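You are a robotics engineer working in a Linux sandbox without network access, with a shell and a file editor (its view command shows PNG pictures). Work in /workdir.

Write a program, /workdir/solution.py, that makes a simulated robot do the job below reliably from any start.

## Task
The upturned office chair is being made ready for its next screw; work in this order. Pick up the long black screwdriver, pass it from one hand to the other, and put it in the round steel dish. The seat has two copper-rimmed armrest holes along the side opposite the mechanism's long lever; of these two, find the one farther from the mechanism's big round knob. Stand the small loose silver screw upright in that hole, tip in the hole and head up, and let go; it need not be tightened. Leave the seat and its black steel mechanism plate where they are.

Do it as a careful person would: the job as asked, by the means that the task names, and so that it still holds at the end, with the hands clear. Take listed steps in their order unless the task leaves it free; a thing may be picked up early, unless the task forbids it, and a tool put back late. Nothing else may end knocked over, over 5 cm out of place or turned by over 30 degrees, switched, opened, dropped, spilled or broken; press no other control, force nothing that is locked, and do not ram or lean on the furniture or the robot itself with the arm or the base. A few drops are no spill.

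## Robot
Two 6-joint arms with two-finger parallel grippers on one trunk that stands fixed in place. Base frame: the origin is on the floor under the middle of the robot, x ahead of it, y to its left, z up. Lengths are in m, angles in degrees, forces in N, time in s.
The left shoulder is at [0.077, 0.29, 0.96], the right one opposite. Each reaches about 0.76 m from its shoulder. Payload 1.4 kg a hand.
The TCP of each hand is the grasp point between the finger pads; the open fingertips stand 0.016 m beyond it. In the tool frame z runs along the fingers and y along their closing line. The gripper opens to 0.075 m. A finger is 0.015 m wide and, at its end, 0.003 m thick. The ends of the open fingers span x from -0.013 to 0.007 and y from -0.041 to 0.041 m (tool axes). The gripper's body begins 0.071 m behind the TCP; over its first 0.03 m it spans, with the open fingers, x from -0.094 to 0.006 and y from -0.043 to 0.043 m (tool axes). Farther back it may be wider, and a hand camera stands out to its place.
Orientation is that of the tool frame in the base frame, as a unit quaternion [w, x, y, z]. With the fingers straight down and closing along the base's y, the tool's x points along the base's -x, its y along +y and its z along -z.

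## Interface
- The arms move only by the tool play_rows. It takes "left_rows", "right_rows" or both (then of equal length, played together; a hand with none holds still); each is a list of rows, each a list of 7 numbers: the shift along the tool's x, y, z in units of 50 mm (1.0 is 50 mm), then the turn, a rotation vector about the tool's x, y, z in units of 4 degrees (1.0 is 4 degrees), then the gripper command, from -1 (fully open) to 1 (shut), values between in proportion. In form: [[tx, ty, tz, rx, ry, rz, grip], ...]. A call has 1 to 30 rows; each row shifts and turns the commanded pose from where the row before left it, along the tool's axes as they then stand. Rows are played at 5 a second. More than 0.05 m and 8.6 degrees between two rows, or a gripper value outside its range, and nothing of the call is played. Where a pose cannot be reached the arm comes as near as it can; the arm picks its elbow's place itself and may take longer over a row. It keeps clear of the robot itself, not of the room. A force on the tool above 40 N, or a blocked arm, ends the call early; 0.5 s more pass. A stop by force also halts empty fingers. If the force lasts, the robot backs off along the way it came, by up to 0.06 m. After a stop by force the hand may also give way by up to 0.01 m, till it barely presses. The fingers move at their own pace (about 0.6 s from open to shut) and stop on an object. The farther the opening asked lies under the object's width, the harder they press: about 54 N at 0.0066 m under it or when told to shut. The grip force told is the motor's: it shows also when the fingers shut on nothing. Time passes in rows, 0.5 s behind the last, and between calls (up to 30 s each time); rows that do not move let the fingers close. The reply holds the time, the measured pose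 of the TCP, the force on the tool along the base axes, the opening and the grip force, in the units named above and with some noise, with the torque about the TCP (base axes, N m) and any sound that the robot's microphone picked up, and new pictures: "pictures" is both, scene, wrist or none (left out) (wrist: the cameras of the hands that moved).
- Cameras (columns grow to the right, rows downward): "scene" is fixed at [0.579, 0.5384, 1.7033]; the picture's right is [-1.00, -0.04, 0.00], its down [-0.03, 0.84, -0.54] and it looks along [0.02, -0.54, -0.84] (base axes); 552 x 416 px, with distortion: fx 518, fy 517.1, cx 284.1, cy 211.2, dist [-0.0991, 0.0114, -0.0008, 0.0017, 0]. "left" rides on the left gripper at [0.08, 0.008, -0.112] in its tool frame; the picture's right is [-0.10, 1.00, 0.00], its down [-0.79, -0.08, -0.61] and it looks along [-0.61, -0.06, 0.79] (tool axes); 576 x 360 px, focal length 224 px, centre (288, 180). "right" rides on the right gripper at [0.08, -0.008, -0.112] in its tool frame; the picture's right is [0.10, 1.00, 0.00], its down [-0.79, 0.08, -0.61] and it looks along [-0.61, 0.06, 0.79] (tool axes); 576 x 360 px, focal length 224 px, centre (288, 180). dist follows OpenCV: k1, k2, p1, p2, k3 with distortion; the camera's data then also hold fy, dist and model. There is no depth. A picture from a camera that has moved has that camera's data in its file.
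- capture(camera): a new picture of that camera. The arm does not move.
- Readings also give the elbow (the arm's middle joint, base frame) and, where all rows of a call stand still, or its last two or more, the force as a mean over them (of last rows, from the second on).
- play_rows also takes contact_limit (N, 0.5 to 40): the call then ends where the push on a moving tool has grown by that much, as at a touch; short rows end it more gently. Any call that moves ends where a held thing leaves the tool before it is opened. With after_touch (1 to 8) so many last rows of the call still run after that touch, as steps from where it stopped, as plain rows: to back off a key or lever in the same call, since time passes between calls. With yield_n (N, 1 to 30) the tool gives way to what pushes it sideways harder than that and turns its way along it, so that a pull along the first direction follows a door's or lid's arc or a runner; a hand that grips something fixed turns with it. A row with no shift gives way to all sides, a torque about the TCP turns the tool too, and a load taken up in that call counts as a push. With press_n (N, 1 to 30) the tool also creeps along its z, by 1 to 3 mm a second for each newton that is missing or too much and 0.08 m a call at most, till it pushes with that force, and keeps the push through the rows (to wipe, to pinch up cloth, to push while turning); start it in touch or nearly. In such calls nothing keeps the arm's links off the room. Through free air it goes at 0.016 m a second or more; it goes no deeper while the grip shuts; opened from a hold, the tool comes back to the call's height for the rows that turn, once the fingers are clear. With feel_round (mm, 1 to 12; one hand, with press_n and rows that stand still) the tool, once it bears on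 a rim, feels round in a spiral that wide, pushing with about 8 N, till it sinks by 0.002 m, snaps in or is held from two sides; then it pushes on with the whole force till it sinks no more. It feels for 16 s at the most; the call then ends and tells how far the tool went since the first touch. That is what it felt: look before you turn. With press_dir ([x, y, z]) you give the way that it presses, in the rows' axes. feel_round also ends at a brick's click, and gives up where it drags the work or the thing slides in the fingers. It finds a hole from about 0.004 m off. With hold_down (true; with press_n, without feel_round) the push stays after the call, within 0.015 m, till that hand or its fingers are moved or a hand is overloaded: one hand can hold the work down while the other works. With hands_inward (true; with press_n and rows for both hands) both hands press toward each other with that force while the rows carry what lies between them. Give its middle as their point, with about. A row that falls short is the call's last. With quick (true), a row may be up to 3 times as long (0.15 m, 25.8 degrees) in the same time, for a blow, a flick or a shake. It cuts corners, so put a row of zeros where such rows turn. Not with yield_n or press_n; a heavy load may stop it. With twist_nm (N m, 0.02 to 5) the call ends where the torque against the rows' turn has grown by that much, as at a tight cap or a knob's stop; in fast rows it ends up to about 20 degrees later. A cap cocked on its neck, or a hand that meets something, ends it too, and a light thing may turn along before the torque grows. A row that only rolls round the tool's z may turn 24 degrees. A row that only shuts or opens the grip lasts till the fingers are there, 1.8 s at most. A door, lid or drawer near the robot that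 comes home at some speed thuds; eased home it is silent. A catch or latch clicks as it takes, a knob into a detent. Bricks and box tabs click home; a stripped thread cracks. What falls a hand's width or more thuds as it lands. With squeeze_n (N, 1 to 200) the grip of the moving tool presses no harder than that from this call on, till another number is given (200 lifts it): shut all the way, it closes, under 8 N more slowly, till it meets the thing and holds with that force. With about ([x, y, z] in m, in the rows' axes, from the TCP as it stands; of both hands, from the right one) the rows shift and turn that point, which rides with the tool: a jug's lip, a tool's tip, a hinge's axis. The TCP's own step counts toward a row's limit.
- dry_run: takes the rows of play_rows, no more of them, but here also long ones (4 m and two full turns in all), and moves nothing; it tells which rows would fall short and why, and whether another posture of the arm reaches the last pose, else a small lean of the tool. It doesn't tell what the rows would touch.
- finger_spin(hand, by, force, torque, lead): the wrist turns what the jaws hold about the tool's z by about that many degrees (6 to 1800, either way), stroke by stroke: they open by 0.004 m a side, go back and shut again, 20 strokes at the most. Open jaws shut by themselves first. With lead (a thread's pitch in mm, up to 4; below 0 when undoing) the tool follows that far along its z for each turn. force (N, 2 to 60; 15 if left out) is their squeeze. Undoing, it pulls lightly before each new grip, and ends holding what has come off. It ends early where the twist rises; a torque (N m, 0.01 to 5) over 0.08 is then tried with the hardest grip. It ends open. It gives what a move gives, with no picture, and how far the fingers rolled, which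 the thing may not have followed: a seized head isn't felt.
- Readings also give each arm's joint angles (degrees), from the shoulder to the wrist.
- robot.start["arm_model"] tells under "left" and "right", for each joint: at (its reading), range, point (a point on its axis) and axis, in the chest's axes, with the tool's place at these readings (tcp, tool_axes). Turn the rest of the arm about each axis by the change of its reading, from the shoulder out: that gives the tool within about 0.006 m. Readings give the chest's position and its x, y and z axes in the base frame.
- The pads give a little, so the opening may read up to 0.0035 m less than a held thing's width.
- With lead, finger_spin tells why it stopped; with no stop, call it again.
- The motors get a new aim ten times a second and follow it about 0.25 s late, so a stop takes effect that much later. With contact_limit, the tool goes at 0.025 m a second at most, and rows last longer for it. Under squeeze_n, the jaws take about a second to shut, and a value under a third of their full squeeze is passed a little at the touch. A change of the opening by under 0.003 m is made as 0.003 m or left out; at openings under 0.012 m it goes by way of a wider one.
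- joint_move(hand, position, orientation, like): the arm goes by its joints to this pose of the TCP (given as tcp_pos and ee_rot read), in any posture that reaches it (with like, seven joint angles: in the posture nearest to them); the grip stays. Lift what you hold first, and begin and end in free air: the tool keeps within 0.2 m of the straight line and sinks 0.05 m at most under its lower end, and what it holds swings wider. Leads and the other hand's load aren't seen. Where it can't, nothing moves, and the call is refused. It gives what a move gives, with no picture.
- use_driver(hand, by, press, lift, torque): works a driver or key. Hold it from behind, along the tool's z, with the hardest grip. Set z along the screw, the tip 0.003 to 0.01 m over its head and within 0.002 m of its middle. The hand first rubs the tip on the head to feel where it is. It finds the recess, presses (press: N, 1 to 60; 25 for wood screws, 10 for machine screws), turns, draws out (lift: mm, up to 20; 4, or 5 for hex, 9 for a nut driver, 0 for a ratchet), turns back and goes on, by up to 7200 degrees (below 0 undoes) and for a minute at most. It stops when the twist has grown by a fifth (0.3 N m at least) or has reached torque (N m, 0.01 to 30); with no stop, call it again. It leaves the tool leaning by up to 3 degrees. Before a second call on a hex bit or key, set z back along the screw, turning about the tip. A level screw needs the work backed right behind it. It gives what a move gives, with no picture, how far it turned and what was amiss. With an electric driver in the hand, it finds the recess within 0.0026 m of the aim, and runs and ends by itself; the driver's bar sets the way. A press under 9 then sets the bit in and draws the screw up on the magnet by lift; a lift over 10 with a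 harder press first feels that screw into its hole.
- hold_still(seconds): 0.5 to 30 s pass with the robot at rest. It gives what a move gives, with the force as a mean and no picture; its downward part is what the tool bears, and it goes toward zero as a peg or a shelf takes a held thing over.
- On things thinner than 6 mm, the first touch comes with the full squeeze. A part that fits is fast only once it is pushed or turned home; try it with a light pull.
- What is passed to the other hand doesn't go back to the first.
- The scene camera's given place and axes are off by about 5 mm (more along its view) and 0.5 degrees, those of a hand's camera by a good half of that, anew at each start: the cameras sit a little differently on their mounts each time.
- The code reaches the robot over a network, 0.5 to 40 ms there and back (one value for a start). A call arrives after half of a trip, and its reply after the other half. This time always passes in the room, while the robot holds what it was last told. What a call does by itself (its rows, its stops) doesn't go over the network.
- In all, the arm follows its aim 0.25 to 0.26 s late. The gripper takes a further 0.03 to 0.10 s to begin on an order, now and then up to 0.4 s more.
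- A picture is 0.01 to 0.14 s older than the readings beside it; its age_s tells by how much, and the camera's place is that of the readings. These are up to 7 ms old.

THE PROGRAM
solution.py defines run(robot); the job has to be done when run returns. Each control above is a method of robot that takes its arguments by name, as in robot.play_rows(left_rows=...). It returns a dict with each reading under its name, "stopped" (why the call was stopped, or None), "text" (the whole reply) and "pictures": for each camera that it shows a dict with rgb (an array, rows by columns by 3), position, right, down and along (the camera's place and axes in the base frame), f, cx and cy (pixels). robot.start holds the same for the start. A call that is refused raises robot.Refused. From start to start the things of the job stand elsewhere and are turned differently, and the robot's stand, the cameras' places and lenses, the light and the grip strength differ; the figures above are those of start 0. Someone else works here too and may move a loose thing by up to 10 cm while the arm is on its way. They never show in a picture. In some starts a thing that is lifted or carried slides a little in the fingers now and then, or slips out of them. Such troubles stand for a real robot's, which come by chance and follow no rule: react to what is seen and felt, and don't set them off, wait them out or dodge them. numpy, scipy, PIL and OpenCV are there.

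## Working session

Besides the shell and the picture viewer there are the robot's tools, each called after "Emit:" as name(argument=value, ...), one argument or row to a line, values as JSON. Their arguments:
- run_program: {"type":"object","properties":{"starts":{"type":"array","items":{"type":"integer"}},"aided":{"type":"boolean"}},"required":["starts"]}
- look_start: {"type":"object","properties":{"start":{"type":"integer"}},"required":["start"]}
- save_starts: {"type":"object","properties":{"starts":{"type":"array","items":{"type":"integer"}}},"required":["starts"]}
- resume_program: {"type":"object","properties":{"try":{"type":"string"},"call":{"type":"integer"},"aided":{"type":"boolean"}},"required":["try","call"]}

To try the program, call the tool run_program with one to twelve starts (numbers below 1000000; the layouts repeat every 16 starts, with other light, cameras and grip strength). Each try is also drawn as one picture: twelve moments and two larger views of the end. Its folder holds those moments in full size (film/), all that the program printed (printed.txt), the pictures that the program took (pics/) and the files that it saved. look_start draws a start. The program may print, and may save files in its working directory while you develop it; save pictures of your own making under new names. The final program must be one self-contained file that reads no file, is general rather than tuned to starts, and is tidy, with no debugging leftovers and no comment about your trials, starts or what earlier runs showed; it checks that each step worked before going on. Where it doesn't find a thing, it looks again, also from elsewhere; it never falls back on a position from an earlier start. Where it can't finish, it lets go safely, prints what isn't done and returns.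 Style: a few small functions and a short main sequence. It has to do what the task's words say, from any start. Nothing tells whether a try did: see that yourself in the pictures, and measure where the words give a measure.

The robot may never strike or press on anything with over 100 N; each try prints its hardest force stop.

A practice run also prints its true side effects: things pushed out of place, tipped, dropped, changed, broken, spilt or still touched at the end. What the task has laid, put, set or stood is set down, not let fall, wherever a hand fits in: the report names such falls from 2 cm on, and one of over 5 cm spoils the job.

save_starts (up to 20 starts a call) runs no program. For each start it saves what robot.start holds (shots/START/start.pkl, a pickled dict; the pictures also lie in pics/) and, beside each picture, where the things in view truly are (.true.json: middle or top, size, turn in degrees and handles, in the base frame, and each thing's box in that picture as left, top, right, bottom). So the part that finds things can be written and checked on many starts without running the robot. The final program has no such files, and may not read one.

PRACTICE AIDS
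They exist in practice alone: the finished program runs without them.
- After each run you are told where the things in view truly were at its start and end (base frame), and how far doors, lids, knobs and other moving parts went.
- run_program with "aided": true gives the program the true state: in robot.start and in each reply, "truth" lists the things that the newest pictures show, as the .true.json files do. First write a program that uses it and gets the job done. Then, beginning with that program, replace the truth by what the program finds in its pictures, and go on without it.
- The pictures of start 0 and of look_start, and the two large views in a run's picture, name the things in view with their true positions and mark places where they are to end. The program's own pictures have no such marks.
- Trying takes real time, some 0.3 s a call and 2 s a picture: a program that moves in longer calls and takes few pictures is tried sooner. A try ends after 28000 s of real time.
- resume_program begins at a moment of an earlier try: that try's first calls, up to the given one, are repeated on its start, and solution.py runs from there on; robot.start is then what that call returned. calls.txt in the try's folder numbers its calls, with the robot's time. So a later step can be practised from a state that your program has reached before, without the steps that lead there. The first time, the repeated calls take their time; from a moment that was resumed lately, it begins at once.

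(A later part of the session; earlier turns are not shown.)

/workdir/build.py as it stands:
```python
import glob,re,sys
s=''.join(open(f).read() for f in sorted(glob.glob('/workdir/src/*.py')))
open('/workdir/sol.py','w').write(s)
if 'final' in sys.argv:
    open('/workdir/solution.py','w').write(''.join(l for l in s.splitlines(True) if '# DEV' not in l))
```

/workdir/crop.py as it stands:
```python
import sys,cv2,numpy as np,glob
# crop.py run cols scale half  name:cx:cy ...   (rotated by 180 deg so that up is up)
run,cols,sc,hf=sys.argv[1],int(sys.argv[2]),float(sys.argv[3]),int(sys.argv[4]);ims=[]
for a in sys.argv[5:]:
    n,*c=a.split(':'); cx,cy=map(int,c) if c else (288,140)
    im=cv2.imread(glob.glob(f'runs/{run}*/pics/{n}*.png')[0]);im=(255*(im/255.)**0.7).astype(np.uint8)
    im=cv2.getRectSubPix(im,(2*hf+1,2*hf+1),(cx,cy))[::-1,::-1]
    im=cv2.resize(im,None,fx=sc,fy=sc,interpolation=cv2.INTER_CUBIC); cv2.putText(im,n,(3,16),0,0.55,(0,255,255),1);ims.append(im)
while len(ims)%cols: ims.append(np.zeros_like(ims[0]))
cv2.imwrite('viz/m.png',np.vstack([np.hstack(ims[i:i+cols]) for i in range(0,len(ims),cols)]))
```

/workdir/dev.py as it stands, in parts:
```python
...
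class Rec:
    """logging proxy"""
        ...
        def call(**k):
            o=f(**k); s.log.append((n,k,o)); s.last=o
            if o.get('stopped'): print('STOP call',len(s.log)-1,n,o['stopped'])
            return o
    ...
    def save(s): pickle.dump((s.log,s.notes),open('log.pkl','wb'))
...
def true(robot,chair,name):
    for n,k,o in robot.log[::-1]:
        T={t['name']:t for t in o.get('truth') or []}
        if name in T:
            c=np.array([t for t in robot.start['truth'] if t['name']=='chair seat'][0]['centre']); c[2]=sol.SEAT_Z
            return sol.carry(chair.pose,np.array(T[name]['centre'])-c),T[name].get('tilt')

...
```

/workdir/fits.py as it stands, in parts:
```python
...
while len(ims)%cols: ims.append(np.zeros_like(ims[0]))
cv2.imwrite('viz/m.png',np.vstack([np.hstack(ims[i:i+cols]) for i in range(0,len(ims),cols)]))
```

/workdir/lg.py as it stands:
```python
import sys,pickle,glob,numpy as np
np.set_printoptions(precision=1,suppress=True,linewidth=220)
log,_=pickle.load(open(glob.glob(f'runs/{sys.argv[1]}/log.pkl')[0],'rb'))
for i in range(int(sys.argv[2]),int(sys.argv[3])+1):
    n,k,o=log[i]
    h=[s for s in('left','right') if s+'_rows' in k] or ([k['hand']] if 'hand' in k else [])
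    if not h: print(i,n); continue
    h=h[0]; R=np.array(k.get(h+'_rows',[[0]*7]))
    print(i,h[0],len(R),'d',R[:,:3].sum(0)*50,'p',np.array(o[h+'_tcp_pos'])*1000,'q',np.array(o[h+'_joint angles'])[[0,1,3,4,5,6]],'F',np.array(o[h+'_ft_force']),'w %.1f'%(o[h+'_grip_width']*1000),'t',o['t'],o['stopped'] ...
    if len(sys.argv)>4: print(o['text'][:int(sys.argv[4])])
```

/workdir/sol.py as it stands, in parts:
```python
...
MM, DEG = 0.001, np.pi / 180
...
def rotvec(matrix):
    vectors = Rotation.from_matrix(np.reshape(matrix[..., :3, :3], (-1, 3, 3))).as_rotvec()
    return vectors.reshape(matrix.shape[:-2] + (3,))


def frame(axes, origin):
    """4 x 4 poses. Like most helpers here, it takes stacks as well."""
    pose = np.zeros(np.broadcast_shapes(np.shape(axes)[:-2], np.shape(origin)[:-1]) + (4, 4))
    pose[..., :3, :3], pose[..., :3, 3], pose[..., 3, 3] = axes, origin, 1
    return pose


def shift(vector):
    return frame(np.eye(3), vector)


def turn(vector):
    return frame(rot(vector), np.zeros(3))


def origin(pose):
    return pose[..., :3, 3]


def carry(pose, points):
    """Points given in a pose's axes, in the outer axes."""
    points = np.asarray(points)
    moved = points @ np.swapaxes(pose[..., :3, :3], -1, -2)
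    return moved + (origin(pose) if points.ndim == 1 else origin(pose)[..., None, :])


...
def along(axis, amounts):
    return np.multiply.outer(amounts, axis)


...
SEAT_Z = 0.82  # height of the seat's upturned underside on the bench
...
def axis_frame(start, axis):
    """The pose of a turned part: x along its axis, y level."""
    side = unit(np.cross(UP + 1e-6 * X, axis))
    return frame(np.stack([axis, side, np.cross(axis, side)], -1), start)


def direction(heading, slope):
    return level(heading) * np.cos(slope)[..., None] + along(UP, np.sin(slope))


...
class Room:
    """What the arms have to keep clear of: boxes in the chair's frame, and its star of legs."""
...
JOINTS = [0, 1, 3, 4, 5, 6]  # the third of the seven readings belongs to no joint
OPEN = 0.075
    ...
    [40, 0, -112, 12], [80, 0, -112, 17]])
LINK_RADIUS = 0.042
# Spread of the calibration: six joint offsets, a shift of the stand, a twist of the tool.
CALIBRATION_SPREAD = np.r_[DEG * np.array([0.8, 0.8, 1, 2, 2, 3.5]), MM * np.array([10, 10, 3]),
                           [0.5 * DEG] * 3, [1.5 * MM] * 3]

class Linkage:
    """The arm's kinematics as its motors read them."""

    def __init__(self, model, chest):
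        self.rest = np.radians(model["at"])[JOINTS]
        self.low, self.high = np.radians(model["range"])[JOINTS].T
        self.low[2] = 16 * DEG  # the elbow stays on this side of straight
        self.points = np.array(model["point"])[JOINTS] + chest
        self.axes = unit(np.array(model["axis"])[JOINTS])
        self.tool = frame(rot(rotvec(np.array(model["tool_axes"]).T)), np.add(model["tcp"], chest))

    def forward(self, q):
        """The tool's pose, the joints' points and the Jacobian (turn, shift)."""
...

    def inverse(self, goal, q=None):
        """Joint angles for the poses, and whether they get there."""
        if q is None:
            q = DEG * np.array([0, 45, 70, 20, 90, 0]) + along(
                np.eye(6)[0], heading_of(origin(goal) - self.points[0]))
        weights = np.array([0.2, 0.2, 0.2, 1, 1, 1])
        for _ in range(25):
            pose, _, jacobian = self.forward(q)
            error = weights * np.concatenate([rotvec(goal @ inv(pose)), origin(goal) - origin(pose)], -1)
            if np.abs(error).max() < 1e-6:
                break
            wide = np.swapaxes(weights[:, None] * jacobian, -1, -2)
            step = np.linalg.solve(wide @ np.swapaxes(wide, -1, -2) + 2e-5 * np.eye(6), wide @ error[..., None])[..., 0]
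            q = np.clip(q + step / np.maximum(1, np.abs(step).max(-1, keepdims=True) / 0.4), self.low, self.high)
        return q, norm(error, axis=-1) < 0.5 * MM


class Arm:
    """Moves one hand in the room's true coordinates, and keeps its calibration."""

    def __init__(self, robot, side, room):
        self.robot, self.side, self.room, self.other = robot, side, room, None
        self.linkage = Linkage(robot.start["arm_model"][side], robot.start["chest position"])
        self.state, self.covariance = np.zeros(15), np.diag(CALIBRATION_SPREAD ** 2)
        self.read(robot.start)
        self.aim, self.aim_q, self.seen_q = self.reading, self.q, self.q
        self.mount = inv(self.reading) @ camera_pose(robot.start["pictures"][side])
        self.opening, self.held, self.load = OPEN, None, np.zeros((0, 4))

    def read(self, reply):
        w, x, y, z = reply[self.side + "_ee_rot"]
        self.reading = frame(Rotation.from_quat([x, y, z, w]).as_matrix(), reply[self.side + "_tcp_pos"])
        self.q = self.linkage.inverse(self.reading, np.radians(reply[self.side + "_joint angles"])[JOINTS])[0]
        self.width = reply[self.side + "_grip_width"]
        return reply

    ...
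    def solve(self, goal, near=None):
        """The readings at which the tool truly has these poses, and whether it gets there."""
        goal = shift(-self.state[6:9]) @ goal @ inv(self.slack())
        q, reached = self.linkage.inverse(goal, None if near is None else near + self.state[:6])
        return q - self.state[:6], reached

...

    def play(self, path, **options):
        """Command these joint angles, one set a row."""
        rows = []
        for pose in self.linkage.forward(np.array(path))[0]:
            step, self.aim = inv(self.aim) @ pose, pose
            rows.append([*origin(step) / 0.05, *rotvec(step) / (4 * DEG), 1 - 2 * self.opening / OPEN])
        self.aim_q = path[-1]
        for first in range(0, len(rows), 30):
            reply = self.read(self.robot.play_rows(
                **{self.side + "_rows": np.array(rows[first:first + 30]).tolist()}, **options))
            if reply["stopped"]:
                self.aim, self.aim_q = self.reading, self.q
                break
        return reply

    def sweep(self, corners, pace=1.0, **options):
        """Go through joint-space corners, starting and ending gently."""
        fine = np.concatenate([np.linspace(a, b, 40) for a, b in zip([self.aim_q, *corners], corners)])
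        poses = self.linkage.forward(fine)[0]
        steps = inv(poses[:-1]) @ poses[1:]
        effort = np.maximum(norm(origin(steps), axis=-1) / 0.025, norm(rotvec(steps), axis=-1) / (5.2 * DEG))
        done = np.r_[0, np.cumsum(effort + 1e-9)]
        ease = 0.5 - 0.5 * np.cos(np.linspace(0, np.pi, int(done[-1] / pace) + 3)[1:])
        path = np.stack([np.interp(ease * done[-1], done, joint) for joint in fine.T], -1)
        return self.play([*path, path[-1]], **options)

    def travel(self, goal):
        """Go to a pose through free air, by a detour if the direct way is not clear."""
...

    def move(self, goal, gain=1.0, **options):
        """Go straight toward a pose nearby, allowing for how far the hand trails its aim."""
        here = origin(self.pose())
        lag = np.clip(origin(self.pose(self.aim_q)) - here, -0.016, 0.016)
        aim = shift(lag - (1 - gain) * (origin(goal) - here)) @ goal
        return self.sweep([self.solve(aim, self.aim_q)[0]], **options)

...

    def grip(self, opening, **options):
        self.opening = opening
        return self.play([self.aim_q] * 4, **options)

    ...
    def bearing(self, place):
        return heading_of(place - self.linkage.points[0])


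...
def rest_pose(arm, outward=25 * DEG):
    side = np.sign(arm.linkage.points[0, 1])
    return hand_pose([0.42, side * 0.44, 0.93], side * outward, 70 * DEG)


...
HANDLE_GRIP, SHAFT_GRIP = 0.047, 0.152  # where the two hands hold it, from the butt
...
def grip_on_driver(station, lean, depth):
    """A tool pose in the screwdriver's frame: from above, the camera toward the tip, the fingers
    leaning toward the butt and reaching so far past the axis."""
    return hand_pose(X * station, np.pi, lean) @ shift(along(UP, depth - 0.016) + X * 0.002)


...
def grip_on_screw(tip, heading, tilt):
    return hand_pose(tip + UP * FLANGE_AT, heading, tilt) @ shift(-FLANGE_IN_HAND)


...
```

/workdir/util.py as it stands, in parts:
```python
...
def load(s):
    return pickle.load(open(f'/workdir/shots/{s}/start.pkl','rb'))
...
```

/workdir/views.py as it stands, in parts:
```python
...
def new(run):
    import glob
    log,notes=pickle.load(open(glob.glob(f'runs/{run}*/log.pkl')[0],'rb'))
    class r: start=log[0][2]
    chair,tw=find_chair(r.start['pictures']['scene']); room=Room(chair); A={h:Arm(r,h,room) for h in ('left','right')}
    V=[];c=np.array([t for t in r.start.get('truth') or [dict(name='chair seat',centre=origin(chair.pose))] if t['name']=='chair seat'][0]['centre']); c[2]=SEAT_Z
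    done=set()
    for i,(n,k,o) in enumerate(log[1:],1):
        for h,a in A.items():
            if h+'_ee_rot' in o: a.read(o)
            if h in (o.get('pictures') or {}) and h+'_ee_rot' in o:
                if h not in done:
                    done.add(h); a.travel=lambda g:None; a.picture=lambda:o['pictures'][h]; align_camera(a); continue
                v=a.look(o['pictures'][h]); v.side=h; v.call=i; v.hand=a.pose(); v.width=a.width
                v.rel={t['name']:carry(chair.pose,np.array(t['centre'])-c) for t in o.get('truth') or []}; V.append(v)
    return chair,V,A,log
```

Emit:
run_program(
  starts=[0],
  aided=true,
)

```text
start 0: the program ran to its end; ended at 291 s after 198 calls; force stops 0; side effects: none; picture: runs/014_start0/film.png
truly, at the start (base frame, m): black screwdriver middle [0.651, -0.13, 0.831], turned -84.0 degrees; screw dish middle [0.641, 0.18, 0.772], turned 173.0 degrees; loose screw middle [0.676, 0.017, 0.83], turned -132.0 degrees; chair seat middle [0.793, -0.18, 0.788], turned -90.0 degrees; chair mechanism middle [0.786, -0.169, 0.84], turned -90.0 degrees; castor socket middle [0.438, -0.116, 1.229], turned to -0.0 degrees (shut 0.0, open 360.0)
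truly, at the end (base frame, m): black screwdriver middle [0.651, -0.13, 0.831], turned -84.0 degrees; screw dish middle [0.641, 0.18, 0.772], turned 173.0 degrees; loose screw middle [0.676, 0.017, 0.83], turned -132.0 degrees; leverless-side knobless-end armrest nut middle [0.6, -0.082, 0.819], turned -90.0 degrees; chair seat middle [0.793, -0.18, 0.788], turned -90.0 degrees; chair mechanism middle [0.786, -0.169, 0.84], turned -90.0 degrees; leverless-side knobless-end plate screw middle [0.711, -0.064, 0.824], turned 90.0 degrees; tilt housing middle [0.785, -0.188, 0.877], turned to -0.0 degrees (shut 0.0, open 12.0); tilt tension knob middle [0.783, -0.247, 0.912], turned to 720.0 degrees (shut 0.0, open 1800.0); lever-side knobless-end plate screw middle [0.861, -0.064, 0.818], turned -91.0 degrees; gas lift middle [0.783, -0.161, 1.113], slid to 0.07 (shut 0.0, open 0.1); star base middle [0.783, -0.161, 1.192], turned to 40.0 degrees (shut 0.0, open 360.0); castor socket middle [0.438, -0.116, 1.229], turned to -0.0 degrees (shut 0.0, open 360.0); height lever middle [1.007, -0.188, 0.852], turned to -0.0 degrees (shut 0.0, open 7.0); castor socket middle [0.72, 0.181, 1.229], turned to -0.0 degrees (shut 0.0, open 360.0); leatherette sheet middle [0.803, 0.374, 0.75], its own corners [[0.532, 0.55, 0.738], [0.579, 0.182, 0.75], [1.06, 0.192, 0.75], [1.08, 0.57, 0.75]], 100% lying open
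truly, parts that move: castor socket turns from 0 (shut) to 360 (open) degrees: -0 at the start, -0 to -0 on the way, -0 at the end; tilt housing turns from 0 (shut) to 12 (open) degrees: -0 at the start, -0 to -0 on the way, -0 at the end; tilt tension knob turns from 0 (shut) to 1800 (open) degrees: 720 at the start, 720 to 720 on the way, 720 at the end; gas lift slides from 0 (shut) to 100 (open) mm: 70 at the start, 70 to 70 on the way, 70 at the end; star base turns from 0 (shut) to 360 (open) degrees: 40 at the start, 40 to 40 on the way, 40 at the end; height lever turns from 0 (shut) to 7 (open) degrees: -0 at the start, -0 to -0 on the way, -0 at the end; castor socket turns from 0 (shut) to 360 (open) degrees: -0 at the start, -0 to -0 on the way, -0 at the end; castor socket turns from 0 (shut) to 360 (open) degrees: -0 at the start, -0 to -0 on the way, -0 at the end
,-1.3 -1.8:0.1,0.1,-1.2 -2.4:-0.2,-0.8,-0.7 -1.8:0.3,-0.1,-1.2 -1.2:0.2,0.8,-1.4 -0.6:0.0,1.2,-1.2 0.0:0.2,1.7,-1.2
3 1 0.6:0.3,1.7,-1.0 1.2:0.1,1.7,-0.2 1.8:0.0,1.9,0.3 2.4:0.0,1.8,1.4 1.8:0.0,1.9,0.3 1.2:0.2,0.8,0.4 0.6:0.3,1.4,-0.3 0.0:0.4,1.7,-1.1 -0.6:0.1,1.7,-1.2 -1.2:0.1,1.9,-2.5 -1.8:0.2,1.3,-2.8 -2.4:0.0,0.7,-2.9 -1.8:0.1,2.2,-2.9 -1.2:-0.1,1.8,-2.4 -0.6:-0.1,1.8,-2.0 0.0:0.2,1.1,-0.9
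3 6 0.6:0.3,1.2,-0.1 1.2:-0.3,1.1,0.6 1.8:0.2,2.4,0.4 2.4:-0.4,1.8,1.3 1.8:-0.3,0.8,1.3 1.2:-0.1,1.9,0.3 0.6:-0.4,1.3,0.0 0.0:0.5,1.4,-0.6 -0.6:0.2,1.4,-1.4 -1.2:0.4,1.0,-1.8 -1.8:0.4,1.1,-2.5 -2.4:0.2,-0.1,-2.6 -1.8:0.7,2.0,-3.0 -1.2:0.6,1.6,-2.3 -0.6:0.1,2.0,-1.6 0.0:0.0,1.4,-1.2
at [22. 34. 92. -5. 89.  4.] [35.1 91.  -4.1]
1 1 0.6:0.1,0.9,-0.6 1.2:0.1,0.9,-0.7 1.8:0.1,1.0,-0.7 2.4:0.4,1.0,-0.6 1.8:0.3,1.1,-0.9 1.2:0.3,1.1,-0.8 0.6:0.2,1.0,-0.8 0.0:0.0,1.1,-0.9 -0.6:-0.9,1.0,-0.9 -1.2:-1.3,1.2,-1.2 -1.8:-2.0,1.2,-1.2 -2.4:-2.4,1.2,-1.2 -1.8:-2.5,1.2,-1.2 -1.2:-2.4,1.4,-1.4 -0.6:-2.3,1.5,-1.3 0.0:-2.0,1.5,-1.1
1 6 0.6:-1.3,1.4,-0.8 1.2:-0.8,1.5,-1.2 1.8:-0.2,1.5,-1.2 2.4:0.2,1.5,-1.1 1.8:0.2,1.6,-1.3 1.2:0.1,1.5,-1.1 0.6:0.0,1.5,-1.0 0.0:-0.7,1.6,-1.1 -0.6:-1.2,1.6,-0.7 -1.2:-2.0,1.7,-1.2 -1.8:-2.6,1.7,-0.9 -2.4:-3.2,1.6,-0.8 -1.8:-3.2,1.8,-0.9 -1.2:-3.2,2.0,-1.0 -0.6:-3.1,2.2,-1.2 0.0:-3.0,2.4,-1.2
2 1 0.6:-2.8,2.6,-0.9 1.2:-2.8,3.1,-0.8 1.8:-2.7,3.7,-1.3 2.4:-2.7,4.2,-1.2 1.8:-2.7,4.2,-1.1 1.2:-2.7,3.6,-1.0 0.6:-2.7,3.2,-1.1 0.0:-2.7,2.9,-1.1 -0.6:-2.7,1.9,-0.9 -1.2:-2.7,1.6,-0.9 -1.8:-2.7,0.8,-0.9 -2.4:-2.7,0.4,-0.9 -1.8:-2.7,0.4,-0.9 -1.2:-2.7,0.5,-0.9 -0.6:-2.6,1.1,-0.9 0.0:-2.6,2.2,-1.2
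2 6 0.6:-2.5,3.0,-1.4 1.2:-2.5,3.4,-1.0 1.8:-2.5,4.4,-1.6 2.4:-2.5,5.0,-1.7 1.8:-2.5,4.7,-1.3 1.2:-2.5,3.8,-1.0 0.6:-2.5,3.6,-1.3 0.0:-2.5,2.6,-0.9 -0.6:-2.5,1.8,-1.0 -1.2:-2.6,1.3,-0.7 -1.8:-2.6,0.5,-0.5 -2.4:-2.6,-0.2,-0.6 -1.8:-2.6,0.2,-0.7 -1.2:-2.5,0.8,-0.9 -0.6:-2.5,1.8,-1.3 0.0:-2.5,2.4,-1.4
3 1 0.6:-2.5,2.4,-0.7 1.2:-2.5,2.4,-0.4 1.8:-2.5,2.4,0.2 2.4:-2.5,2.4,0.7 1.8:-2.5,2.3,0.7 1.2:-2.5,2.3,0.7 0.6:-2.5,2.2,0.2 0.0:-2.5,2.2,-0.3 -0.6:-2.5,2.2,-0.9 -1.2:-2.5,2.2,-2.1 -1.8:-2.5,2.3,-2.5 -2.4:-2.5,2.3,-2.7 -1.8:-2.5,2.3,-2.7 -1.2:-2.5,2.4,-2.7 -0.6:-2.5,2.4,-2.1 0.0:-2.5,2.4,-1.5
3 6 0.6:-2.5,2.5,-0.7 1.2:-2.5,2.6,-0.6 1.8:-2.5,2.5,0.5 2.4:-2.5,2.5,0.9 1.8:-2.5,2.5,1.0 1.2:-2.5,2.5,0.7 0.6:-2.5,2.5,-0.2 0.0:-2.5,2.5,-0.3 -0.6:-2.5,2.6,-1.4 -1.2:-2.5,2.6,-2.0 -1.8:-2.5,2.4,-2.4 -2.4:-2.4,2.4,-2.8 -1.8:-2.4,2.4,-2.8 -1.2:-2.4,2.5,-2.5 -0.6:-2.5,2.5,-2.3 0.0:-2.5,2.5,-1.6
```

```bash
cd /workdir && head -5 runs/014_start0/printed.txt; python3 - <<'E'
import pickle,numpy as np
np.set_printoptions(precision=5,suppress=True,linewidth=200)
log,_=pickle.load(open('runs/014_start0/log.pkl','rb'))
for i in list(range(100,108))+[195,196,197,198]:
    n,k,o=log[i]; print(i,np.array(k['right_rows'])[:,:6].sum(0),o['right_tcp_pos'],o['right_ee_rot'],o['right_joint angles'],o['right_elbow'],o['t'])
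E
```

```text
at [28.7 66.  35.  20.  93.   8. ] [65.8 34.  20.9]
1 1 0.6:0.6,0.6,-0.6 1.2:0.9,0.6,-0.5 1.8:1.3,1.4,-0.7 2.4:1.7,1.5,-1.2 1.8:1.8,-0.3,0.0 1.2:2.1,1.0,-0.8 0.6:1.9,0.8,-0.6 0.0:1.0,1.2,-0.8 -0.6:0.5,1.0,-0.5 -1.2:0.0,1.4,-0.7 -1.8:-1.3,2.3,-1.3 -2.4:-1.6,0.9,-0.7 -1.8:-1.6,2.7,-1.8 -1.2:-1.8,2.5,-1.2 -0.6:-1.5,2.7,-1.8 0.0:-1.4,3.4,-2.1
1 6 0.6:-0.6,2.3,-1.6 1.2:0.5,1.8,-1.3 1.8:1.0,2.3,-0.9 2.4:1.6,1.4,-1.2 1.8:1.8,1.4,-0.6 1.2:1.8,1.4,-1.2 0.6:1.4,0.7,-0.7 0.0:1.0,1.5,-1.3 -0.6:0.5,0.9,-0.9 -1.2:-0.3,0.6,-0.8 -1.8:-0.9,2.0,-1.3 -2.4:-1.8,1.9,-1.5 -1.8:-2.0,2.6,-1.9 -1.2:-2.0,3.0,-1.9 -0.6:-0.6,0.3,-0.6 0.0:-0.4,1.1,-1.1
2 1 0.6:0.1,1.8,-1.0 1.2:-0.1,2.0,-0.6 1.8:0.3,2.8,-1.0 2.4:0.6,4.0,-1.3 1.8:0.4,3.9,-1.2 1.2:0.1,2.2,-1.0 0.6:0.5,0.5,-0.7 0.0:0.4,0.2,-0.5 -0.6:0.2,0.3,-0.5 -1.2:0.0,-0.7,-0.3 -1.8:0.3,-1.3,-0.6 -2.4:0.0,-1.7,-0.3 -1.8:0.1,-1.3,-0.2 -1.2:0.5,-0.4,-0.8 -0.6:0.4,-0.4,0.1 0.0:0.8,1.2,-1.2
2 6 0.6:0.4,1.8,-0.9 1.2:0.4,2.7,-0.7 1.8:0.2,1.4,-0.4 2.4:1.0,3.4,-0.9 1.8:0.4,1.6,-0.2 1.2:0.6,1.8,-0.7 0.6:0.5,1.3,-0.8 0.0:0.2,1.4,-0.9 -0.6:0.4,0.8,-1.4 -1.2:0.4,0.1,-1.3 -1.8:0.1,0.1,-1.2 -2.4:-0.2,-0.8,-0.7 -1.8:0.3,-0.1,-1.2 -1.2:0.2,0.8,-1.4 -0.6:0.0,1.2,-1.2 0.0:0.2,1.7,-1.2
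100 [ 0.04978 -0.00748 -0.00917  0.02084  0.14834 -0.00785] [0.6722, 0.0328, 0.9192] [0.475, -0.143, 0.858, 0.135] [28.7, 65.8, 0.0, 35.4, 19.7, 92.9, 8.1] [0.2889, -0.175, 1.0681] 151.9
101 [ 0.9389  -1.46436 -1.93916  0.43525 -0.0307  -0.1379 ] [0.601, -0.0732, 0.917] [0.472, -0.139, 0.862, 0.118] [22.2, 35.1, 0.0, 90.8, -4.1, 89.2, 4.4] [0.2189, -0.2349, 1.176] 154.3
102 [ 0.  0. -0.  0. -0.  0.] [0.6002, -0.0736, 0.9155] [0.471, -0.139, 0.864, 0.117] [22.2, 35.1, 0.0, 91.0, -4.1, 89.2, 4.4] [0.2189, -0.2349, 1.176] 155.4
103 [ 0.10539 -0.0083   0.05349  0.01045  0.14961  0.00262] [0.5977, -0.0742, 0.9106] [0.468, -0.139, 0.865, 0.116] [22.2, 35.2, 0.0, 91.9, -4.7, 89.3, 4.4] [0.2189, -0.2349, 1.176] 156.3
104 [ 0.10539 -0.0083   0.05349  0.01045  0.14961  0.00262] [0.5978, -0.0741, 0.9102] [0.468, -0.139, 0.865, 0.117] [22.2, 35.2, 0.0, 91.9, -4.8, 89.3, 4.4] [0.2189, -0.2349, 1.176] 157.2
105 [ 0.10539 -0.0083   0.05349  0.01045  0.14961  0.00262] [0.5975, -0.0742, 0.9094] [0.468, -0.139, 0.865, 0.116] [22.2, 35.2, 0.0, 92.0, -4.8, 89.3, 4.3] [0.2189, -0.2349, 1.176] 158.1
106 [ 0.10539 -0.0083   0.05349  0.01045  0.14961  0.00262] [0.5971, -0.0746, 0.9067] [0.465, -0.14, 0.867, 0.115] [22.2, 35.5, 0.0, 92.0, -4.7, 89.3, 4.3] [0.2198, -0.2339, 1.1751] 159.1
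107 [-0.10482  0.00828 -0.0546  -0.01045 -0.14961 -0.00262] [0.5978, -0.0743, 0.9075] [0.467, -0.139, 0.866, 0.116] [22.2, 35.4, 0.0, 92.1, -5.0, 89.3, 4.3] [0.2199, -0.2351, 1.1751] 160.0
195 [ 0.05019 -0.00335 -0.00925  0.01045  0.14961  0.00262] [0.5993, -0.0749, 0.9312] [0.491, -0.139, 0.851, 0.122] [22.0, 32.7, 0.0, 93.4, -6.9, 89.0, 4.1] [0.2109, -0.239, 1.1819] 285.7
196 [ 0.05019 -0.00335 -0.00925  0.01045  0.14961  0.00262] [0.5984, -0.0756, 0.9298] [0.489, -0.139, 0.852, 0.122] [22.0, 32.7, 0.0, 93.5, -6.6, 88.9, 4.1] [0.2109, -0.239, 1.1819] 287.6
197 [ 0.05019 -0.00335 -0.00925  0.01045  0.14961  0.00262] [0.5975, -0.0761, 0.9289] [0.487, -0.14, 0.854, 0.121] [22.0, 32.6, 0.0, 93.5, -6.4, 88.9, 4.1] [0.2109, -0.239, 1.1819] 289.5
198 [ 0.05019 -0.00335 -0.00925  0.01045  0.14961  0.00262] [0.5956, -0.0769, 0.9265] [0.482, -0.14, 0.857, 0.12] [22.0, 32.6, 0.0, 93.5, -5.7, 88.9, 4.1] [0.2109, -0.239, 1.1819] 291.4
```

```bash
cd /workdir && python3 - <<'E'
p='/workdir/src/e_arm.py'; s=open(p).read()
s=s.replace('''LINK_RADIUS = 0.042
''','''LINK_RADIUS = 0.042
FRICTION = DEG * np.array([0.15, 1.0, 0.4, 0.35, 0.25, 0.15])  # how far each joint trails its aim
''')
s=s.replace('''        self.aim, self.aim_q, self.seen_q = self.reading, self.q, self.q
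''','''        self.aim_q, self.seen_q, self.trail = self.q, self.q, np.zeros(6)
''')
s=s.replace('''        self.reading = frame(Rotation.from_quat([x, y, z, w]).as_matrix(), reply[self.side + "_tcp_pos"])
        self.q = self.linkage.inverse(self.reading, np.radians(reply[self.side + "_joint angles"])[JOINTS])[0]
''','''        self.reading = frame(Rotation.from_quat([x, y, z, w]).as_matrix(), reply[self.side + "_tcp_pos"])
        self.motors = np.radians(reply[self.side + "_joint angles"])[JOINTS]
        self.q = self.linkage.inverse(self.reading, self.motors, 2 * DEG)[0]
''')
s=s.replace('''        self.low[2] = 16 * DEG  # the elbow stays on this side of straight
''','''        self.low[2] = 18 * DEG  # the elbow stays on this side of straight
''')
s=s.replace('''    def inverse(self, goal, q=None):''','''    def inverse(self, goal, q=None, straightest=None):''')
a=s.index('        weights = np.array([0.2'); b=s.index('class Arm')
s=s[:a]+'''        weights = np.array([0.2, 0.2, 0.2, 1, 1, 1])
        low = np.where(np.arange(6) == 2, straightest or self.low, self.low)
        for _ in range(25):
            pose, _, jacobian = self.forward(q)
            error = weights * np.concatenate([rotvec(goal @ inv(pose)), origin(goal) - origin(pose)], -1)
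            if np.abs(error).max() < 1e-6:
                break
            slope = weights[:, None] * jacobian
            step = damped(slope, error, 2e-5)
            pinned = (q <= low) & (step < 0) | (q >= self.high) & (step > 0)
            step = damped(slope * ~pinned[..., None, :], error, 2e-5)
            q = np.clip(q + step / np.maximum(1, np.abs(step).max(-1, keepdims=True) / 0.4), low, self.high)
        return q, norm(error, axis=-1) < 0.5 * MM


'''+s[b:]
s=s.replace('''class Linkage:''','''def damped(slope, error, damping):
    """The damped least-squares step that takes an error away."""
    wide = np.swapaxes(slope, -1, -2)
    return np.linalg.solve(wide @ slope + damping * np.eye(6), wide @ error[..., None])[..., 0]


class Linkage:''')
a=s.index('    def play('); b=s.index('    def sweep(')
s=s[:a]+'''    def play(self, path, **options):
        """Command these joint angles, one set a row."""
        poses = self.linkage.forward(np.array([self.aim_q, *path]))[0]
        steps = inv(poses[:-1]) @ poses[1:]
        grip = np.full(len(steps), 1 - 2 * self.opening / OPEN)
        rows = np.c_[origin(steps) / 0.05, rotvec(steps) / (4 * DEG), grip].tolist()
        offset = self.aim_q - self.motors - self.trail
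        for first in range(0, len(rows), 30):
            reply = self.read(self.robot.play_rows(**{self.side + "_rows": rows[first:first + 30]}, **options))
            if reply["stopped"]:
                self.aim_q, self.trail = self.q, np.zeros(6)
                return reply
        self.aim_q, self.trail = path[-1], np.clip(path[-1] - self.motors - offset, -FRICTION, FRICTION)
        return reply

'''+s[b:]
a=s.index('    def move('); b=s.index('    def grip(')
s=s[:a]+'''    def advance(self, step, **options):
        """Turn the joints by so much, allowing for their friction; idle joints are relaxed."""
        aim = self.aim_q + step + FRICTION * np.tanh(step / (0.06 * DEG)) - self.trail
        return self.sweep([np.clip(aim, self.linkage.low, self.linkage.high)], **options)

    def move(self, goal, **options):
        """Go straight to a pose nearby."""
        return self.advance(self.solve(goal, self.q)[0] - self.q, **options)

    def fine_step(self, point, offset):
        """The joint step that shifts a point of the tool a little without the shoulder, which sticks most."""
        pose, _, jacobian = self.linkage.forward(self.q + self.state[:6])
        slope = np.r_[0.01 * jacobian[:3], jacobian[3:] + np.cross(jacobian[:3].T, pose[:3, :3] @ point).T]
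        return damped(slope * [1, 0, 1, 1, 1, 1], np.r_[0, 0, 0, offset], 2e-5)

    def settle(self, goal, within=(0.7, 0.7, 1.5), tries=8, point=np.zeros(3)):
        """Creep up on a pose till a point of the tool is within so many millimetres of its place."""
        for left in range(tries, -1, -1):
            miss = carry(goal, point) - carry(self.pose(), point)
            step = self.fine_step(point, miss)
            askew = norm(rotvec(goal @ inv(self.pose(self.q + step)))) > 3 * DEG
            if (np.abs(miss) < MM * np.array(within)).all() and not askew:
                return True
            if left:
                self.move(goal) if askew or norm(miss) > 0.012 else self.advance(0.8 * step)
        return False

'''+s[b:]
open(p,'w').write(s)
E
python3 build.py; cat > solution.py <<'E'
import sys; sys.path.insert(0,'/workdir')
import dev
from sol import *
def run(robot):
    robot=dev.Rec(robot)
    try: main(robot)
    finally: robot.save()
def main(robot):
    room=Room(robot)
    L,R=Arm(robot,'left',room),Arm(robot,'right',room); L.other,R.other=R,L
    L.travel(rest_pose(L))
    a=R; rnd=np.random.default_rng(0)
    raw=lambda:np.array(robot.last['right_joint angles'])[[1,3,4]]
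    for q in ([28.7,66,30,24,93,8],[25,52,55,12,93,8],[22,34,92,-5,89,4]):
        q=np.radians(q); G=a.pose(q); a.travel(G); a.play([a.aim_q]*3); r0=raw(); print('at',q/DEG,r0)
        if q[2]<0.6:
          for size in (0.002,0.03):
            out=[]
            for s in [1,-1]*5:
                n=a.aim_q+np.eye(6)[5]*s*size*DEG*10
                a.play([n,n]); out.append(','.join('%.1f'%x for x in raw()-r0))
            print(size,' '.join(out))
        for k in range(6):
            g=shift(np.r_[rnd.uniform(-3,3,2),[0,-16][k%2]]*MM)@G; n=len(robot.log); ok=a.settle(g,(0.7,0.7,1.2),10)
            P=[np.round((np.array(o['right_tcp_pos'])-origin(g))/MM,0).astype(int).tolist() for _,_,o in robot.log[n:]]
            print(ok,len(P),'%.1f'%(norm(rotvec(g@inv(a.pose())))/DEG),str(P).replace(' ',''))
E
```

```text
(no output)
```

Emit:
run_program(
  starts=[0],
  aided=true,
)

```text
start 0: the program ran to its end; ended at 157 s after 128 calls; force stops 4, the hardest at 40 N; side effects: none; picture: runs/015_start0/film.png
truly, at the start (base frame, m): black screwdriver middle [0.651, -0.13, 0.831], turned -84.0 degrees; screw dish middle [0.641, 0.18, 0.772], turned 173.0 degrees; loose screw middle [0.676, 0.017, 0.83], turned -132.0 degrees; chair seat middle [0.793, -0.18, 0.788], turned -90.0 degrees; chair mechanism middle [0.786, -0.169, 0.84], turned -90.0 degrees; castor socket middle [0.438, -0.116, 1.229], turned to -0.0 degrees (shut 0.0, open 360.0)
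truly, at the end (base frame, m): black screwdriver middle [0.651, -0.13, 0.831], turned -84.0 degrees; screw dish middle [0.641, 0.18, 0.772], turned 173.0 degrees; loose screw middle [0.676, 0.017, 0.83], turned -132.0 degrees; leverless-side knobless-end armrest nut middle [0.6, -0.082, 0.819], turned -90.0 degrees; chair seat middle [0.793, -0.18, 0.788], turned -90.0 degrees; chair mechanism middle [0.786, -0.169, 0.84], turned -90.0 degrees; leverless-side knobless-end plate screw middle [0.711, -0.064, 0.824], turned 90.0 degrees; tilt housing middle [0.785, -0.188, 0.877], turned to -0.0 degrees (shut 0.0, open 12.0); tilt tension knob middle [0.783, -0.247, 0.912], turned to 720.0 degrees (shut 0.0, open 1800.0); lever-side knobless-end plate screw middle [0.861, -0.064, 0.818], turned -91.0 degrees; gas lift middle [0.783, -0.161, 1.113], slid to 0.07 (shut 0.0, open 0.1); star base middle [0.783, -0.161, 1.192], turned to 40.0 degrees (shut 0.0, open 360.0); castor socket middle [0.438, -0.116, 1.229], turned to -0.0 degrees (shut 0.0, open 360.0); height lever middle [1.007, -0.188, 0.852], turned to -0.0 degrees (shut 0.0, open 7.0); leatherette sheet middle [0.803, 0.374, 0.75], its own corners [[0.532, 0.55, 0.738], [0.579, 0.182, 0.75], [1.06, 0.192, 0.75], [1.08, 0.57, 0.75]], 100% lying open; castor socket middle [0.72, 0.181, 1.229], turned to -0.0 degrees (shut 0.0, open 360.0)
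truly, parts that move: castor socket turns from 0 (shut) to 360 (open) degrees: -0 at the start, -0 to -0 on the way, -0 at the end; tilt housing turns from 0 (shut) to 12 (open) degrees: -0 at the start, -0 to -0 on the way, -0 at the end; tilt tension knob turns from 0 (shut) to 1800 (open) degrees: 720 at the start, 720 to 720 on the way, 720 at the end; gas lift slides from 0 (shut) to 100 (open) mm: 70 at the start, 70 to 70 on the way, 70 at the end; star base turns from 0 (shut) to 360 (open) degrees: 40 at the start, 40 to 40 on the way, 40 at the end; castor socket turns from 0 (shut) to 360 (open) degrees: -0 at the start, -0 to -0 on the way, -0 at the end; height lever turns from 0 (shut) to 7 (open) degrees: -0 at the start, -0 to -0 on the way, -0 at the end; castor socket turns from 0 (shut) to 360 (open) degrees: -0 at the start, -0 to -0 on the way, -0 at the end
at [28.7 66.  30.  24.  93.   8. ] [66.3 27.7 25.1]
0.002 0.3,-0.7,0.3 0.3,-0.7,0.3 0.3,-0.7,0.3 0.3,-0.7,0.3 0.3,-0.7,0.3 1.1,0.3,0.3 1.0,0.4,0.3 1.0,0.4,0.3 1.0,0.4,0.3 1.0,0.4,0.3
0.03 1.0,1.8,-0.4 0.9,1.9,-0.6 0.8,2.1,-0.7 0.8,2.1,-0.7 0.8,2.1,-0.7 0.8,2.1,-0.7 0.8,2.1,-0.7 0.8,2.1,-0.7 0.8,2.1,-0.7 0.8,2.2,-0.7
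False 10 1.5 [[4,1,18],[-1,0,-6],[-2,-1,-4],[1,1,4],[-1,-1,-1],[1,1,0],[0,0,9],[-2,-1,-13],[0,1,5],[2,1,8]]
True 9 0.5 [[2,2,6],[-3,-2,-13],[1,1,13],[0,-1,5],[-1,1,-1],[-1,-1,1],[-2,-1,-7],[2,0,10],[0,0,-1]]
STOP call 46 play_rows stopped in row 4 (right hand): the force on the tool passed its limit at 40 N (the readings are from after the stop); the commanded pose is now the measured one
STOP call 50 play_rows stopped in row 3 (right hand): the force on the tool passed its limit at 40 N (the readings are from after the stop); the commanded pose is now the measured one
STOP call 53 play_rows stopped in row 3 (right hand): the force on the tool passed its limit at 40 N (the readings are from after the stop); the commanded pose is now the measured one
False 10 5.9 [[0,0,1],[-8,-5,-39],[-2,-2,-3],[3,2,8],[1,-1,18],[0,0,4],[-8,-5,-31],[3,2,24],[1,0,19],[-10,-6,-47]]
False 10 1.4 [[2,1,19],[-2,0,6],[0,0,-4],[-1,0,-4],[2,0,3],[-2,0,0],[-1,-1,-11],[-1,1,-2],[2,1,17],[-3,-1,-10]]
STOP call 68 play_rows stopped in row 2 (right hand): the force on the tool passed its limit at 40 N (the readings are from after the stop); the commanded pose is now the measured one
False 10 0.7 [[-1,-2,-7],[-2,-1,-8],[-2,-2,-8],[-3,-2,-7],[-6,-4,-30],[0,-1,16],[0,1,19],[0,-1,1],[1,1,0],[0,0,-5]]
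False 10 0.4 [[-3,0,-24],[3,0,15],[1,0,8],[0,0,-3],[0,-1,-4],[2,0,15],[-4,-2,-7],[1,-1,1],[-1,-1,-6],[0,-1,8]]
at [25. 52. 55. 12. 93.  8.] [51.  55.3 11.4]
True 3 0.9 [[-1,-2,1],[1,-1,1],[1,0,0]]
True 5 1.2 [[1,-1,-7],[0,-1,-1],[-1,-1,-2],[2,0,6],[0,0,-1]]
True 2 0.2 [[0,-1,-3],[0,0,0]]
True 3 0.6 [[-1,-1,-7],[1,0,2],[0,0,0]]
True 3 0.5 [[1,0,7],[-1,1,-2],[0,0,-1]]
True 5 0.3 [[0,1,3],[0,0,4],[1,0,2],[-3,0,-7],[-1,0,1]]
at [22. 34. 92. -5. 89.  4.] [34.  91.8 -5.7]
True 3 0.4 [[0,-1,-1],[-1,-1,-2],[0,0,0]]
True 3 0.2 [[0,-1,-1],[0,-1,0],[0,0,0]]
True 4 1.4 [[-1,0,2],[0,0,2],[-1,1,-1],[0,0,0]]
True 1 0.3 [[0,1,-1]]
True 4 0.6 [[0,0,2],[2,0,2],[2,0,2],[0,0,0]]
True 5 0.2 [[-1,1,-2],[-1,0,0],[-2,-1,-2],[-1,0,0],[0,0,-1]]
```

```bash
cd /workdir && cat > t8.py <<'E'
import pickle,json,glob
from sol import *
np.set_printoptions(precision=0,suppress=True,linewidth=200)
for k in list(range(16)):
    n=k if glob.glob(f'shots/{k}/start.pkl') else k+16
    if not glob.glob(f'shots/{n}/start.pkl'): print(k,'none'); continue
    st=pickle.load(open(f'shots/{n}/start.pkl','rb')); T={}
    for f in glob.glob(f'shots/{n}/pics/*.true.json'): T.update({t['name']:t for t in json.load(open(f))['things']})
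    class r: start=st
    A=[Arm(r,h,None) for h in('left','right')]
    seat=np.array(T['chair seat']['centre']); s=np.array(T['loose screw']['centre']); s[2]=SEAT_Z; hole=np.r_[seat[:2]+[-0.1933,0.098],SEAT_Z]
    out=[]
    for place in s,hole:
      for a in A:
        tl=np.radians([46,50,54,58]); q,ok=a.solve(grip_on_screw(place,a.bearing(place),tl)); out.append(str(np.where(ok,q[:,2]/DEG,0)))
    d=np.array(T['black screwdriver']['centre']); D=axis_frame(d,direction(np.array(96*DEG),np.array(-5.3*DEG)))@shift(-0.093*X)
    a=A[1]; q,ok=a.solve(D@turn(along(X,-np.radians([20,30,40,50])))@grip_on_driver(HANDLE_GRIP,0.0,0.011))
    print(k,'rel',(s-seat)[:2]*1000,'screw L R',*out[:2],'hole',*out[2:],'drv',np.where(ok,q[:,2]/DEG,0))
E
python3 t8.py
```

```text
0 rel [-117.  197.] screw L R [22. 43. 54. 62.] [ 0. 24. 43. 53.] hole [44. 55. 63. 70.] [ 85.  90.  96. 100.] drv [22. 61. 79. 92.]
1 rel [-220.  119.] screw L R [47. 58. 65. 72.] [ 97. 102. 107. 111.] hole [ 0. 27. 44. 54.] [ 91.  96. 101. 105.] drv [34. 64. 82. 94.]
2 rel [-114.  196.] screw L R [0. 0. 0. 0.] [48. 58. 66. 73.] hole [0. 0. 0. 0.] [ 95. 100. 105. 109.] drv [36. 65. 82. 94.]
3 rel [-85. 211.] screw L R [0. 0. 0. 0.] [ 0. 33. 47. 56.] hole [0. 0. 0. 0.] [ 95. 100. 105. 109.] drv [36. 65. 82. 94.]
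4 rel [-208.  145.] screw L R [ 95. 100. 105. 109.] [ 89.  95. 100. 104.] hole [81. 87. 92. 97.] [ 93.  99. 103. 108.] drv [ 58.  78.  93. 104.]
5 rel [-136.  227.] screw L R [ 0.  0.  0. 35.] [ 0.  0.  0. 37.] hole [0. 0. 0. 0.] [72. 79. 85. 90.] drv [ 0. 20. 59. 75.]
6 rel [-104.  195.] screw L R [0. 0. 0. 0.] [77. 83. 89. 94.] hole [0. 0. 0. 0.] [113. 118. 122. 126.] drv [ 67.  85.  98. 108.]
7 rel [-83. 201.] screw L R [ 0.  0. 18. 40.] [59. 67. 74. 80.] hole [ 0. 34. 48. 57.] [110. 115. 119. 123.] drv [ 69.  86. 100. 110.]
8 rel [-48. 196.] screw L R [ 0.  0. 40. 51.] [ 0.  0. 18. 40.] hole [68. 75. 82. 87.] [100. 105. 110. 114.] drv [ 64.  83.  97. 108.]
9 rel [-153.  170.] screw L R [72. 78. 84. 89.] [76. 82. 88. 93.] hole [68. 75. 82. 87.] [101. 106. 110. 114.] drv [ 64.  83.  97. 108.]
10 rel [-198.   48.] screw L R [ 0.  0.  0. 26.] [ 97. 102. 107. 111.] hole [ 0. 28. 44. 54.] [ 91.  96. 101. 106.] drv [34. 65. 82. 94.]
11 rel [-48. 218.] screw L R [ 0.  0. 23. 42.] [ 0.  0. 39. 50.] hole [50. 60. 68. 74.] [106. 111. 115. 119.] drv [ 68.  86.  99. 110.]
12 rel [-77. 163.] screw L R [0. 0. 0. 0.] [62. 70. 77. 82.] hole [ 0. 33. 47. 57.] [110. 115. 119. 123.] drv [ 69.  86. 100. 110.]
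13 rel [-217.   57.] screw L R [23. 43. 54. 62.] [74. 80. 86. 91.] hole [25. 44. 55. 63.] [54. 63. 70. 76.] drv [ 0.  0. 48. 68.]
14 rel [-181.  217.] screw L R [81. 87. 92. 97.] [ 86.  92.  97. 101.] hole [50. 60. 68. 74.] [106. 111. 115. 119.] drv [ 68.  86.  99. 110.]
15 rel [-75. 205.] screw L R [0. 0. 0. 0.] [ 0. 41. 52. 60.] hole [0. 0. 0. 0.] [ 98. 103. 108. 112.] drv [33. 63. 80. 93.]
```

```bash
cd /workdir && ls runs/013_start3/pics | grep png | tail -14 | tr '\n' ' '; python3 lg.py 013_start3 72 92; python3 - <<'E'
import pickle,numpy as np
log,_=pickle.load(open('runs/013_start3/log.pkl','rb'))
for i,(n,k,o) in enumerate(log):
    if i>60 and o.get('pictures'):
        print(i,[(t['centre'],t['tilt']) for t in o.get('truth') or [] if t['name']=='loose screw'],end=' ')
E
python3 crop.py 013_start3 4 4 50 072_r:288:150 076_r:288:150 077_r:288:150 086_r:288:150 092_r:288:150 101_r:288:150 2>&1 | tail -1
```

```text
071_left.png 074_left.png 077_left.png 080_right.png 081_scene.png 087_right.png 092_right.png 099_right.png 109_right.png 115_left.png 116_right.png 126_right.png 129_right.png 130_left.png 72 r 1 d [0. 0. 0.] p [701.8 -67.1 862.1] q [19.9 70.5 34.  23.8 90.3  2. ] F [-6.  -3.1 -0.1] w 34.8 t 131.5 
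73 r 3 d [ 9.6 -0.8  8.9] p [703.  -67.5 856.8] q [19.9 71.4 33.2 23.7 90.8  2. ] F [-7.9 -4.   0.3] w 34.8 t 132.7 
74 r 3 d [ 5.9 -0.1  4.9] p [704.  -66.5 850.7] q [20.  71.6 34.3 22.  90.8  2. ] F [-1.2 -0.8  1.3] w 34.8 t 133.8 
75 r 3 d [ 3.  -0.5  1.5] p [702.7 -66.7 844.4] q [20.  71.6 35.7 21.  90.8  2. ] F [0.8 0.3 1.1] w 34.8 t 134.9 
76 r 3 d [-1.  -0.5 -0.6] p [702.3 -67.3 841.8] q [20.  71.6 36.2 20.7 90.8  2. ] F [ 0.9 -0.2 -0.4] w 34.8 t 136.0 
77 r 3 d [-2.7 -0.2 -1.4] p [703.2 -66.8 845.7] q [20.  71.7 35.1 21.4 90.8  2. ] F [-6.2 -2.9  0.1] w 34.8 t 137.1 
78 r 1 d [0. 0. 0.] p [703.2 -66.8 845.7] q [20.  71.7 35.1 21.4 90.8  2. ] F [-6.4 -2.4  0.7] w 34.8 t 137.8 
79 r 3 d [ 0.3 -0.5 -0.4] p [702.9 -67.1 847.1] q [20.  72.  34.  22.5 90.7  2. ] F [-10.9  -4.4   1. ] w 34.8 t 139.1 
80 r 3 d [ 0.9 -0.4  0.4] p [703.  -67.4 847.3] q [19.9 72.  34.  22.5 90.7  2. ] F [-7.1 -2.6  0.4] w 34.8 t 140.2 
81 r 3 d [ 1.  -0.2  0.5] p [703.4 -67.6 846.7] q [19.9 72.1 34.1 22.3 90.7  2. ] F [-5.6 -1.8  0.2] w 34.8 t 141.3 
82 r 4 d [ 0.  0. -0.] p [702.4 -67.5 843.3] q [19.8 72.3 34.1 22.3 90.3  2. ] F [-7.1 -2.7  0.1] w 12.0 t 144.0 
83 r 4 d [ 0.  0. -0.] p [703.  -67.3 843.3] q [19.8 72.3 34.4 21.9 90.3  2. ] F [4.6 1.  0.2] w 11.2 t 145.3 
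84 r 4 d [-23.3   0.7 -18.9] p [701.  -67.8 862.6] q [19.9 72.4 29.3 27.6 90.3  2. ] F [-3.7 -1.  -3.6] w 11.2 t 146.6 
85 r 9 d [  72.3  -80.8 -112.4] p [ 593.9 -178.3  875.8] q [12.8 33.9 96.9 -0.8 90.2  1.8] F [ 4.4  2.  -0.4] w 11.2 t 148.9 
86 r 1 d [-0.  0.  0.] p [ 593.9 -178.3  875.8] q [12.8 33.9 96.9 -0.8 90.2  1.8] F [ 4.   1.7 -1.7] w 11.2 t 149.6 
87 r 3 d [14.8 -4.7 11. ] p [ 595.4 -183.1  869.2] q [ 12.2  34.  100.3  -6.5  90.2   1.8] F [1.5 0.7 0.5] w 11.2 t 150.8 
88 r 3 d [10.  -0.3  6.5] p [ 594.9 -183.   859.6] q [ 12.3  34.9 101.2  -8.5  90.2   1.8] F [-0.3  0.5  2.5] w 11.2 t 151.9 
89 r 3 d [ 3.3 -0.2  1.8] p [ 594.5 -183.1  855.5] q [ 12.3  35.3 101.7  -9.5  90.2   1.8] F [ 0.2 -0.1  2.3] w 11.2 t 153.0 
90 l 29 d [-117.3 -573.3  307.5] p [ 564.4 -135.9  901.3] q [ 36.8  62.5  42.1  23.1  70.4 -12.6] F [-5.6  3.9 -0.3] w 29.6 t 159.6 
91 l 1 d [0. 0. 0.] p [ 564.3 -136.   901.2] q [ 36.8  62.5  42.1  23.1  70.4 -12.6] F [-6.2  4.7 -0.1] w 29.6 t 160.4 
92 r 1 d [ 0.  0. -0.] p [ 594.1 -183.1  854.9] q [ 12.3  35.4 101.8  -9.5  90.2   1.8] F [ 0.3 -0.1  1.2] w 11.2 t 161.1 
62 [([0.708, -0.069, 0.83], 0)] 63 [([0.708, -0.069, 0.83], 0)] 67 [([0.708, -0.069, 0.83], 0)] 72 [([0.708, -0.069, 0.83], 0)] 78 [([0.708, -0.069, 0.83], 0)] 86 [([0.599, -0.177, 0.865], 7)] 91 [([0.6, -0.183, 0.845], 7)] 92 [([0.6, -0.183, 0.845], 7)] 101 [([0.598, -0.183, 0.83], 7)] 104 [([0.604, -0.177, 0.824], 70)] 105 [([0.604, -0.177, 0.824], 70)] IndexError: list index out of range
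```

```bash
cd /workdir && cat > crop.py <<'E'
import sys,cv2,numpy as np,glob,pickle
# crop.py run cols scale half  call[:cx:cy] ...   (wrist pictures rotated by 180 deg so that up is up)
run,cols,sc,hf=sys.argv[1],int(sys.argv[2]),float(sys.argv[3]),int(sys.argv[4]);ims=[]
log,_=pickle.load(open(glob.glob(f'runs/{run}*/log.pkl')[0],'rb'))
for a in sys.argv[5:]:
    n,*c=a.split(':'); cx,cy=map(int,c) if c else (288,145)
    for cam,p in log[int(n)][2]['pictures'].items():
        im=(255*(p['rgb'][:,:,::-1]/255.)**0.7).astype(np.uint8)
        im=cv2.getRectSubPix(im,(2*hf+1,2*hf+1),(cx,cy)) if hf else cv2.resize(im,(576,360))
        if cam!='scene': im=im[::-1,::-1]
        im=cv2.resize(im,None,fx=sc,fy=sc,interpolation=cv2.INTER_CUBIC); cv2.putText(im,n+cam,(3,16),0,0.55,(0,255,255),1);ims.append(im)
while len(ims)%cols: ims.append(np.zeros_like(ims[0]))
cv2.imwrite('viz/m.png',np.vstack([np.hstack(ims[i:i+cols]) for i in range(0,len(ims),cols)]))
E
python3 crop.py 013_start3 5 3.2 50 72 78 86 92 101
```

```text
(no output)
```

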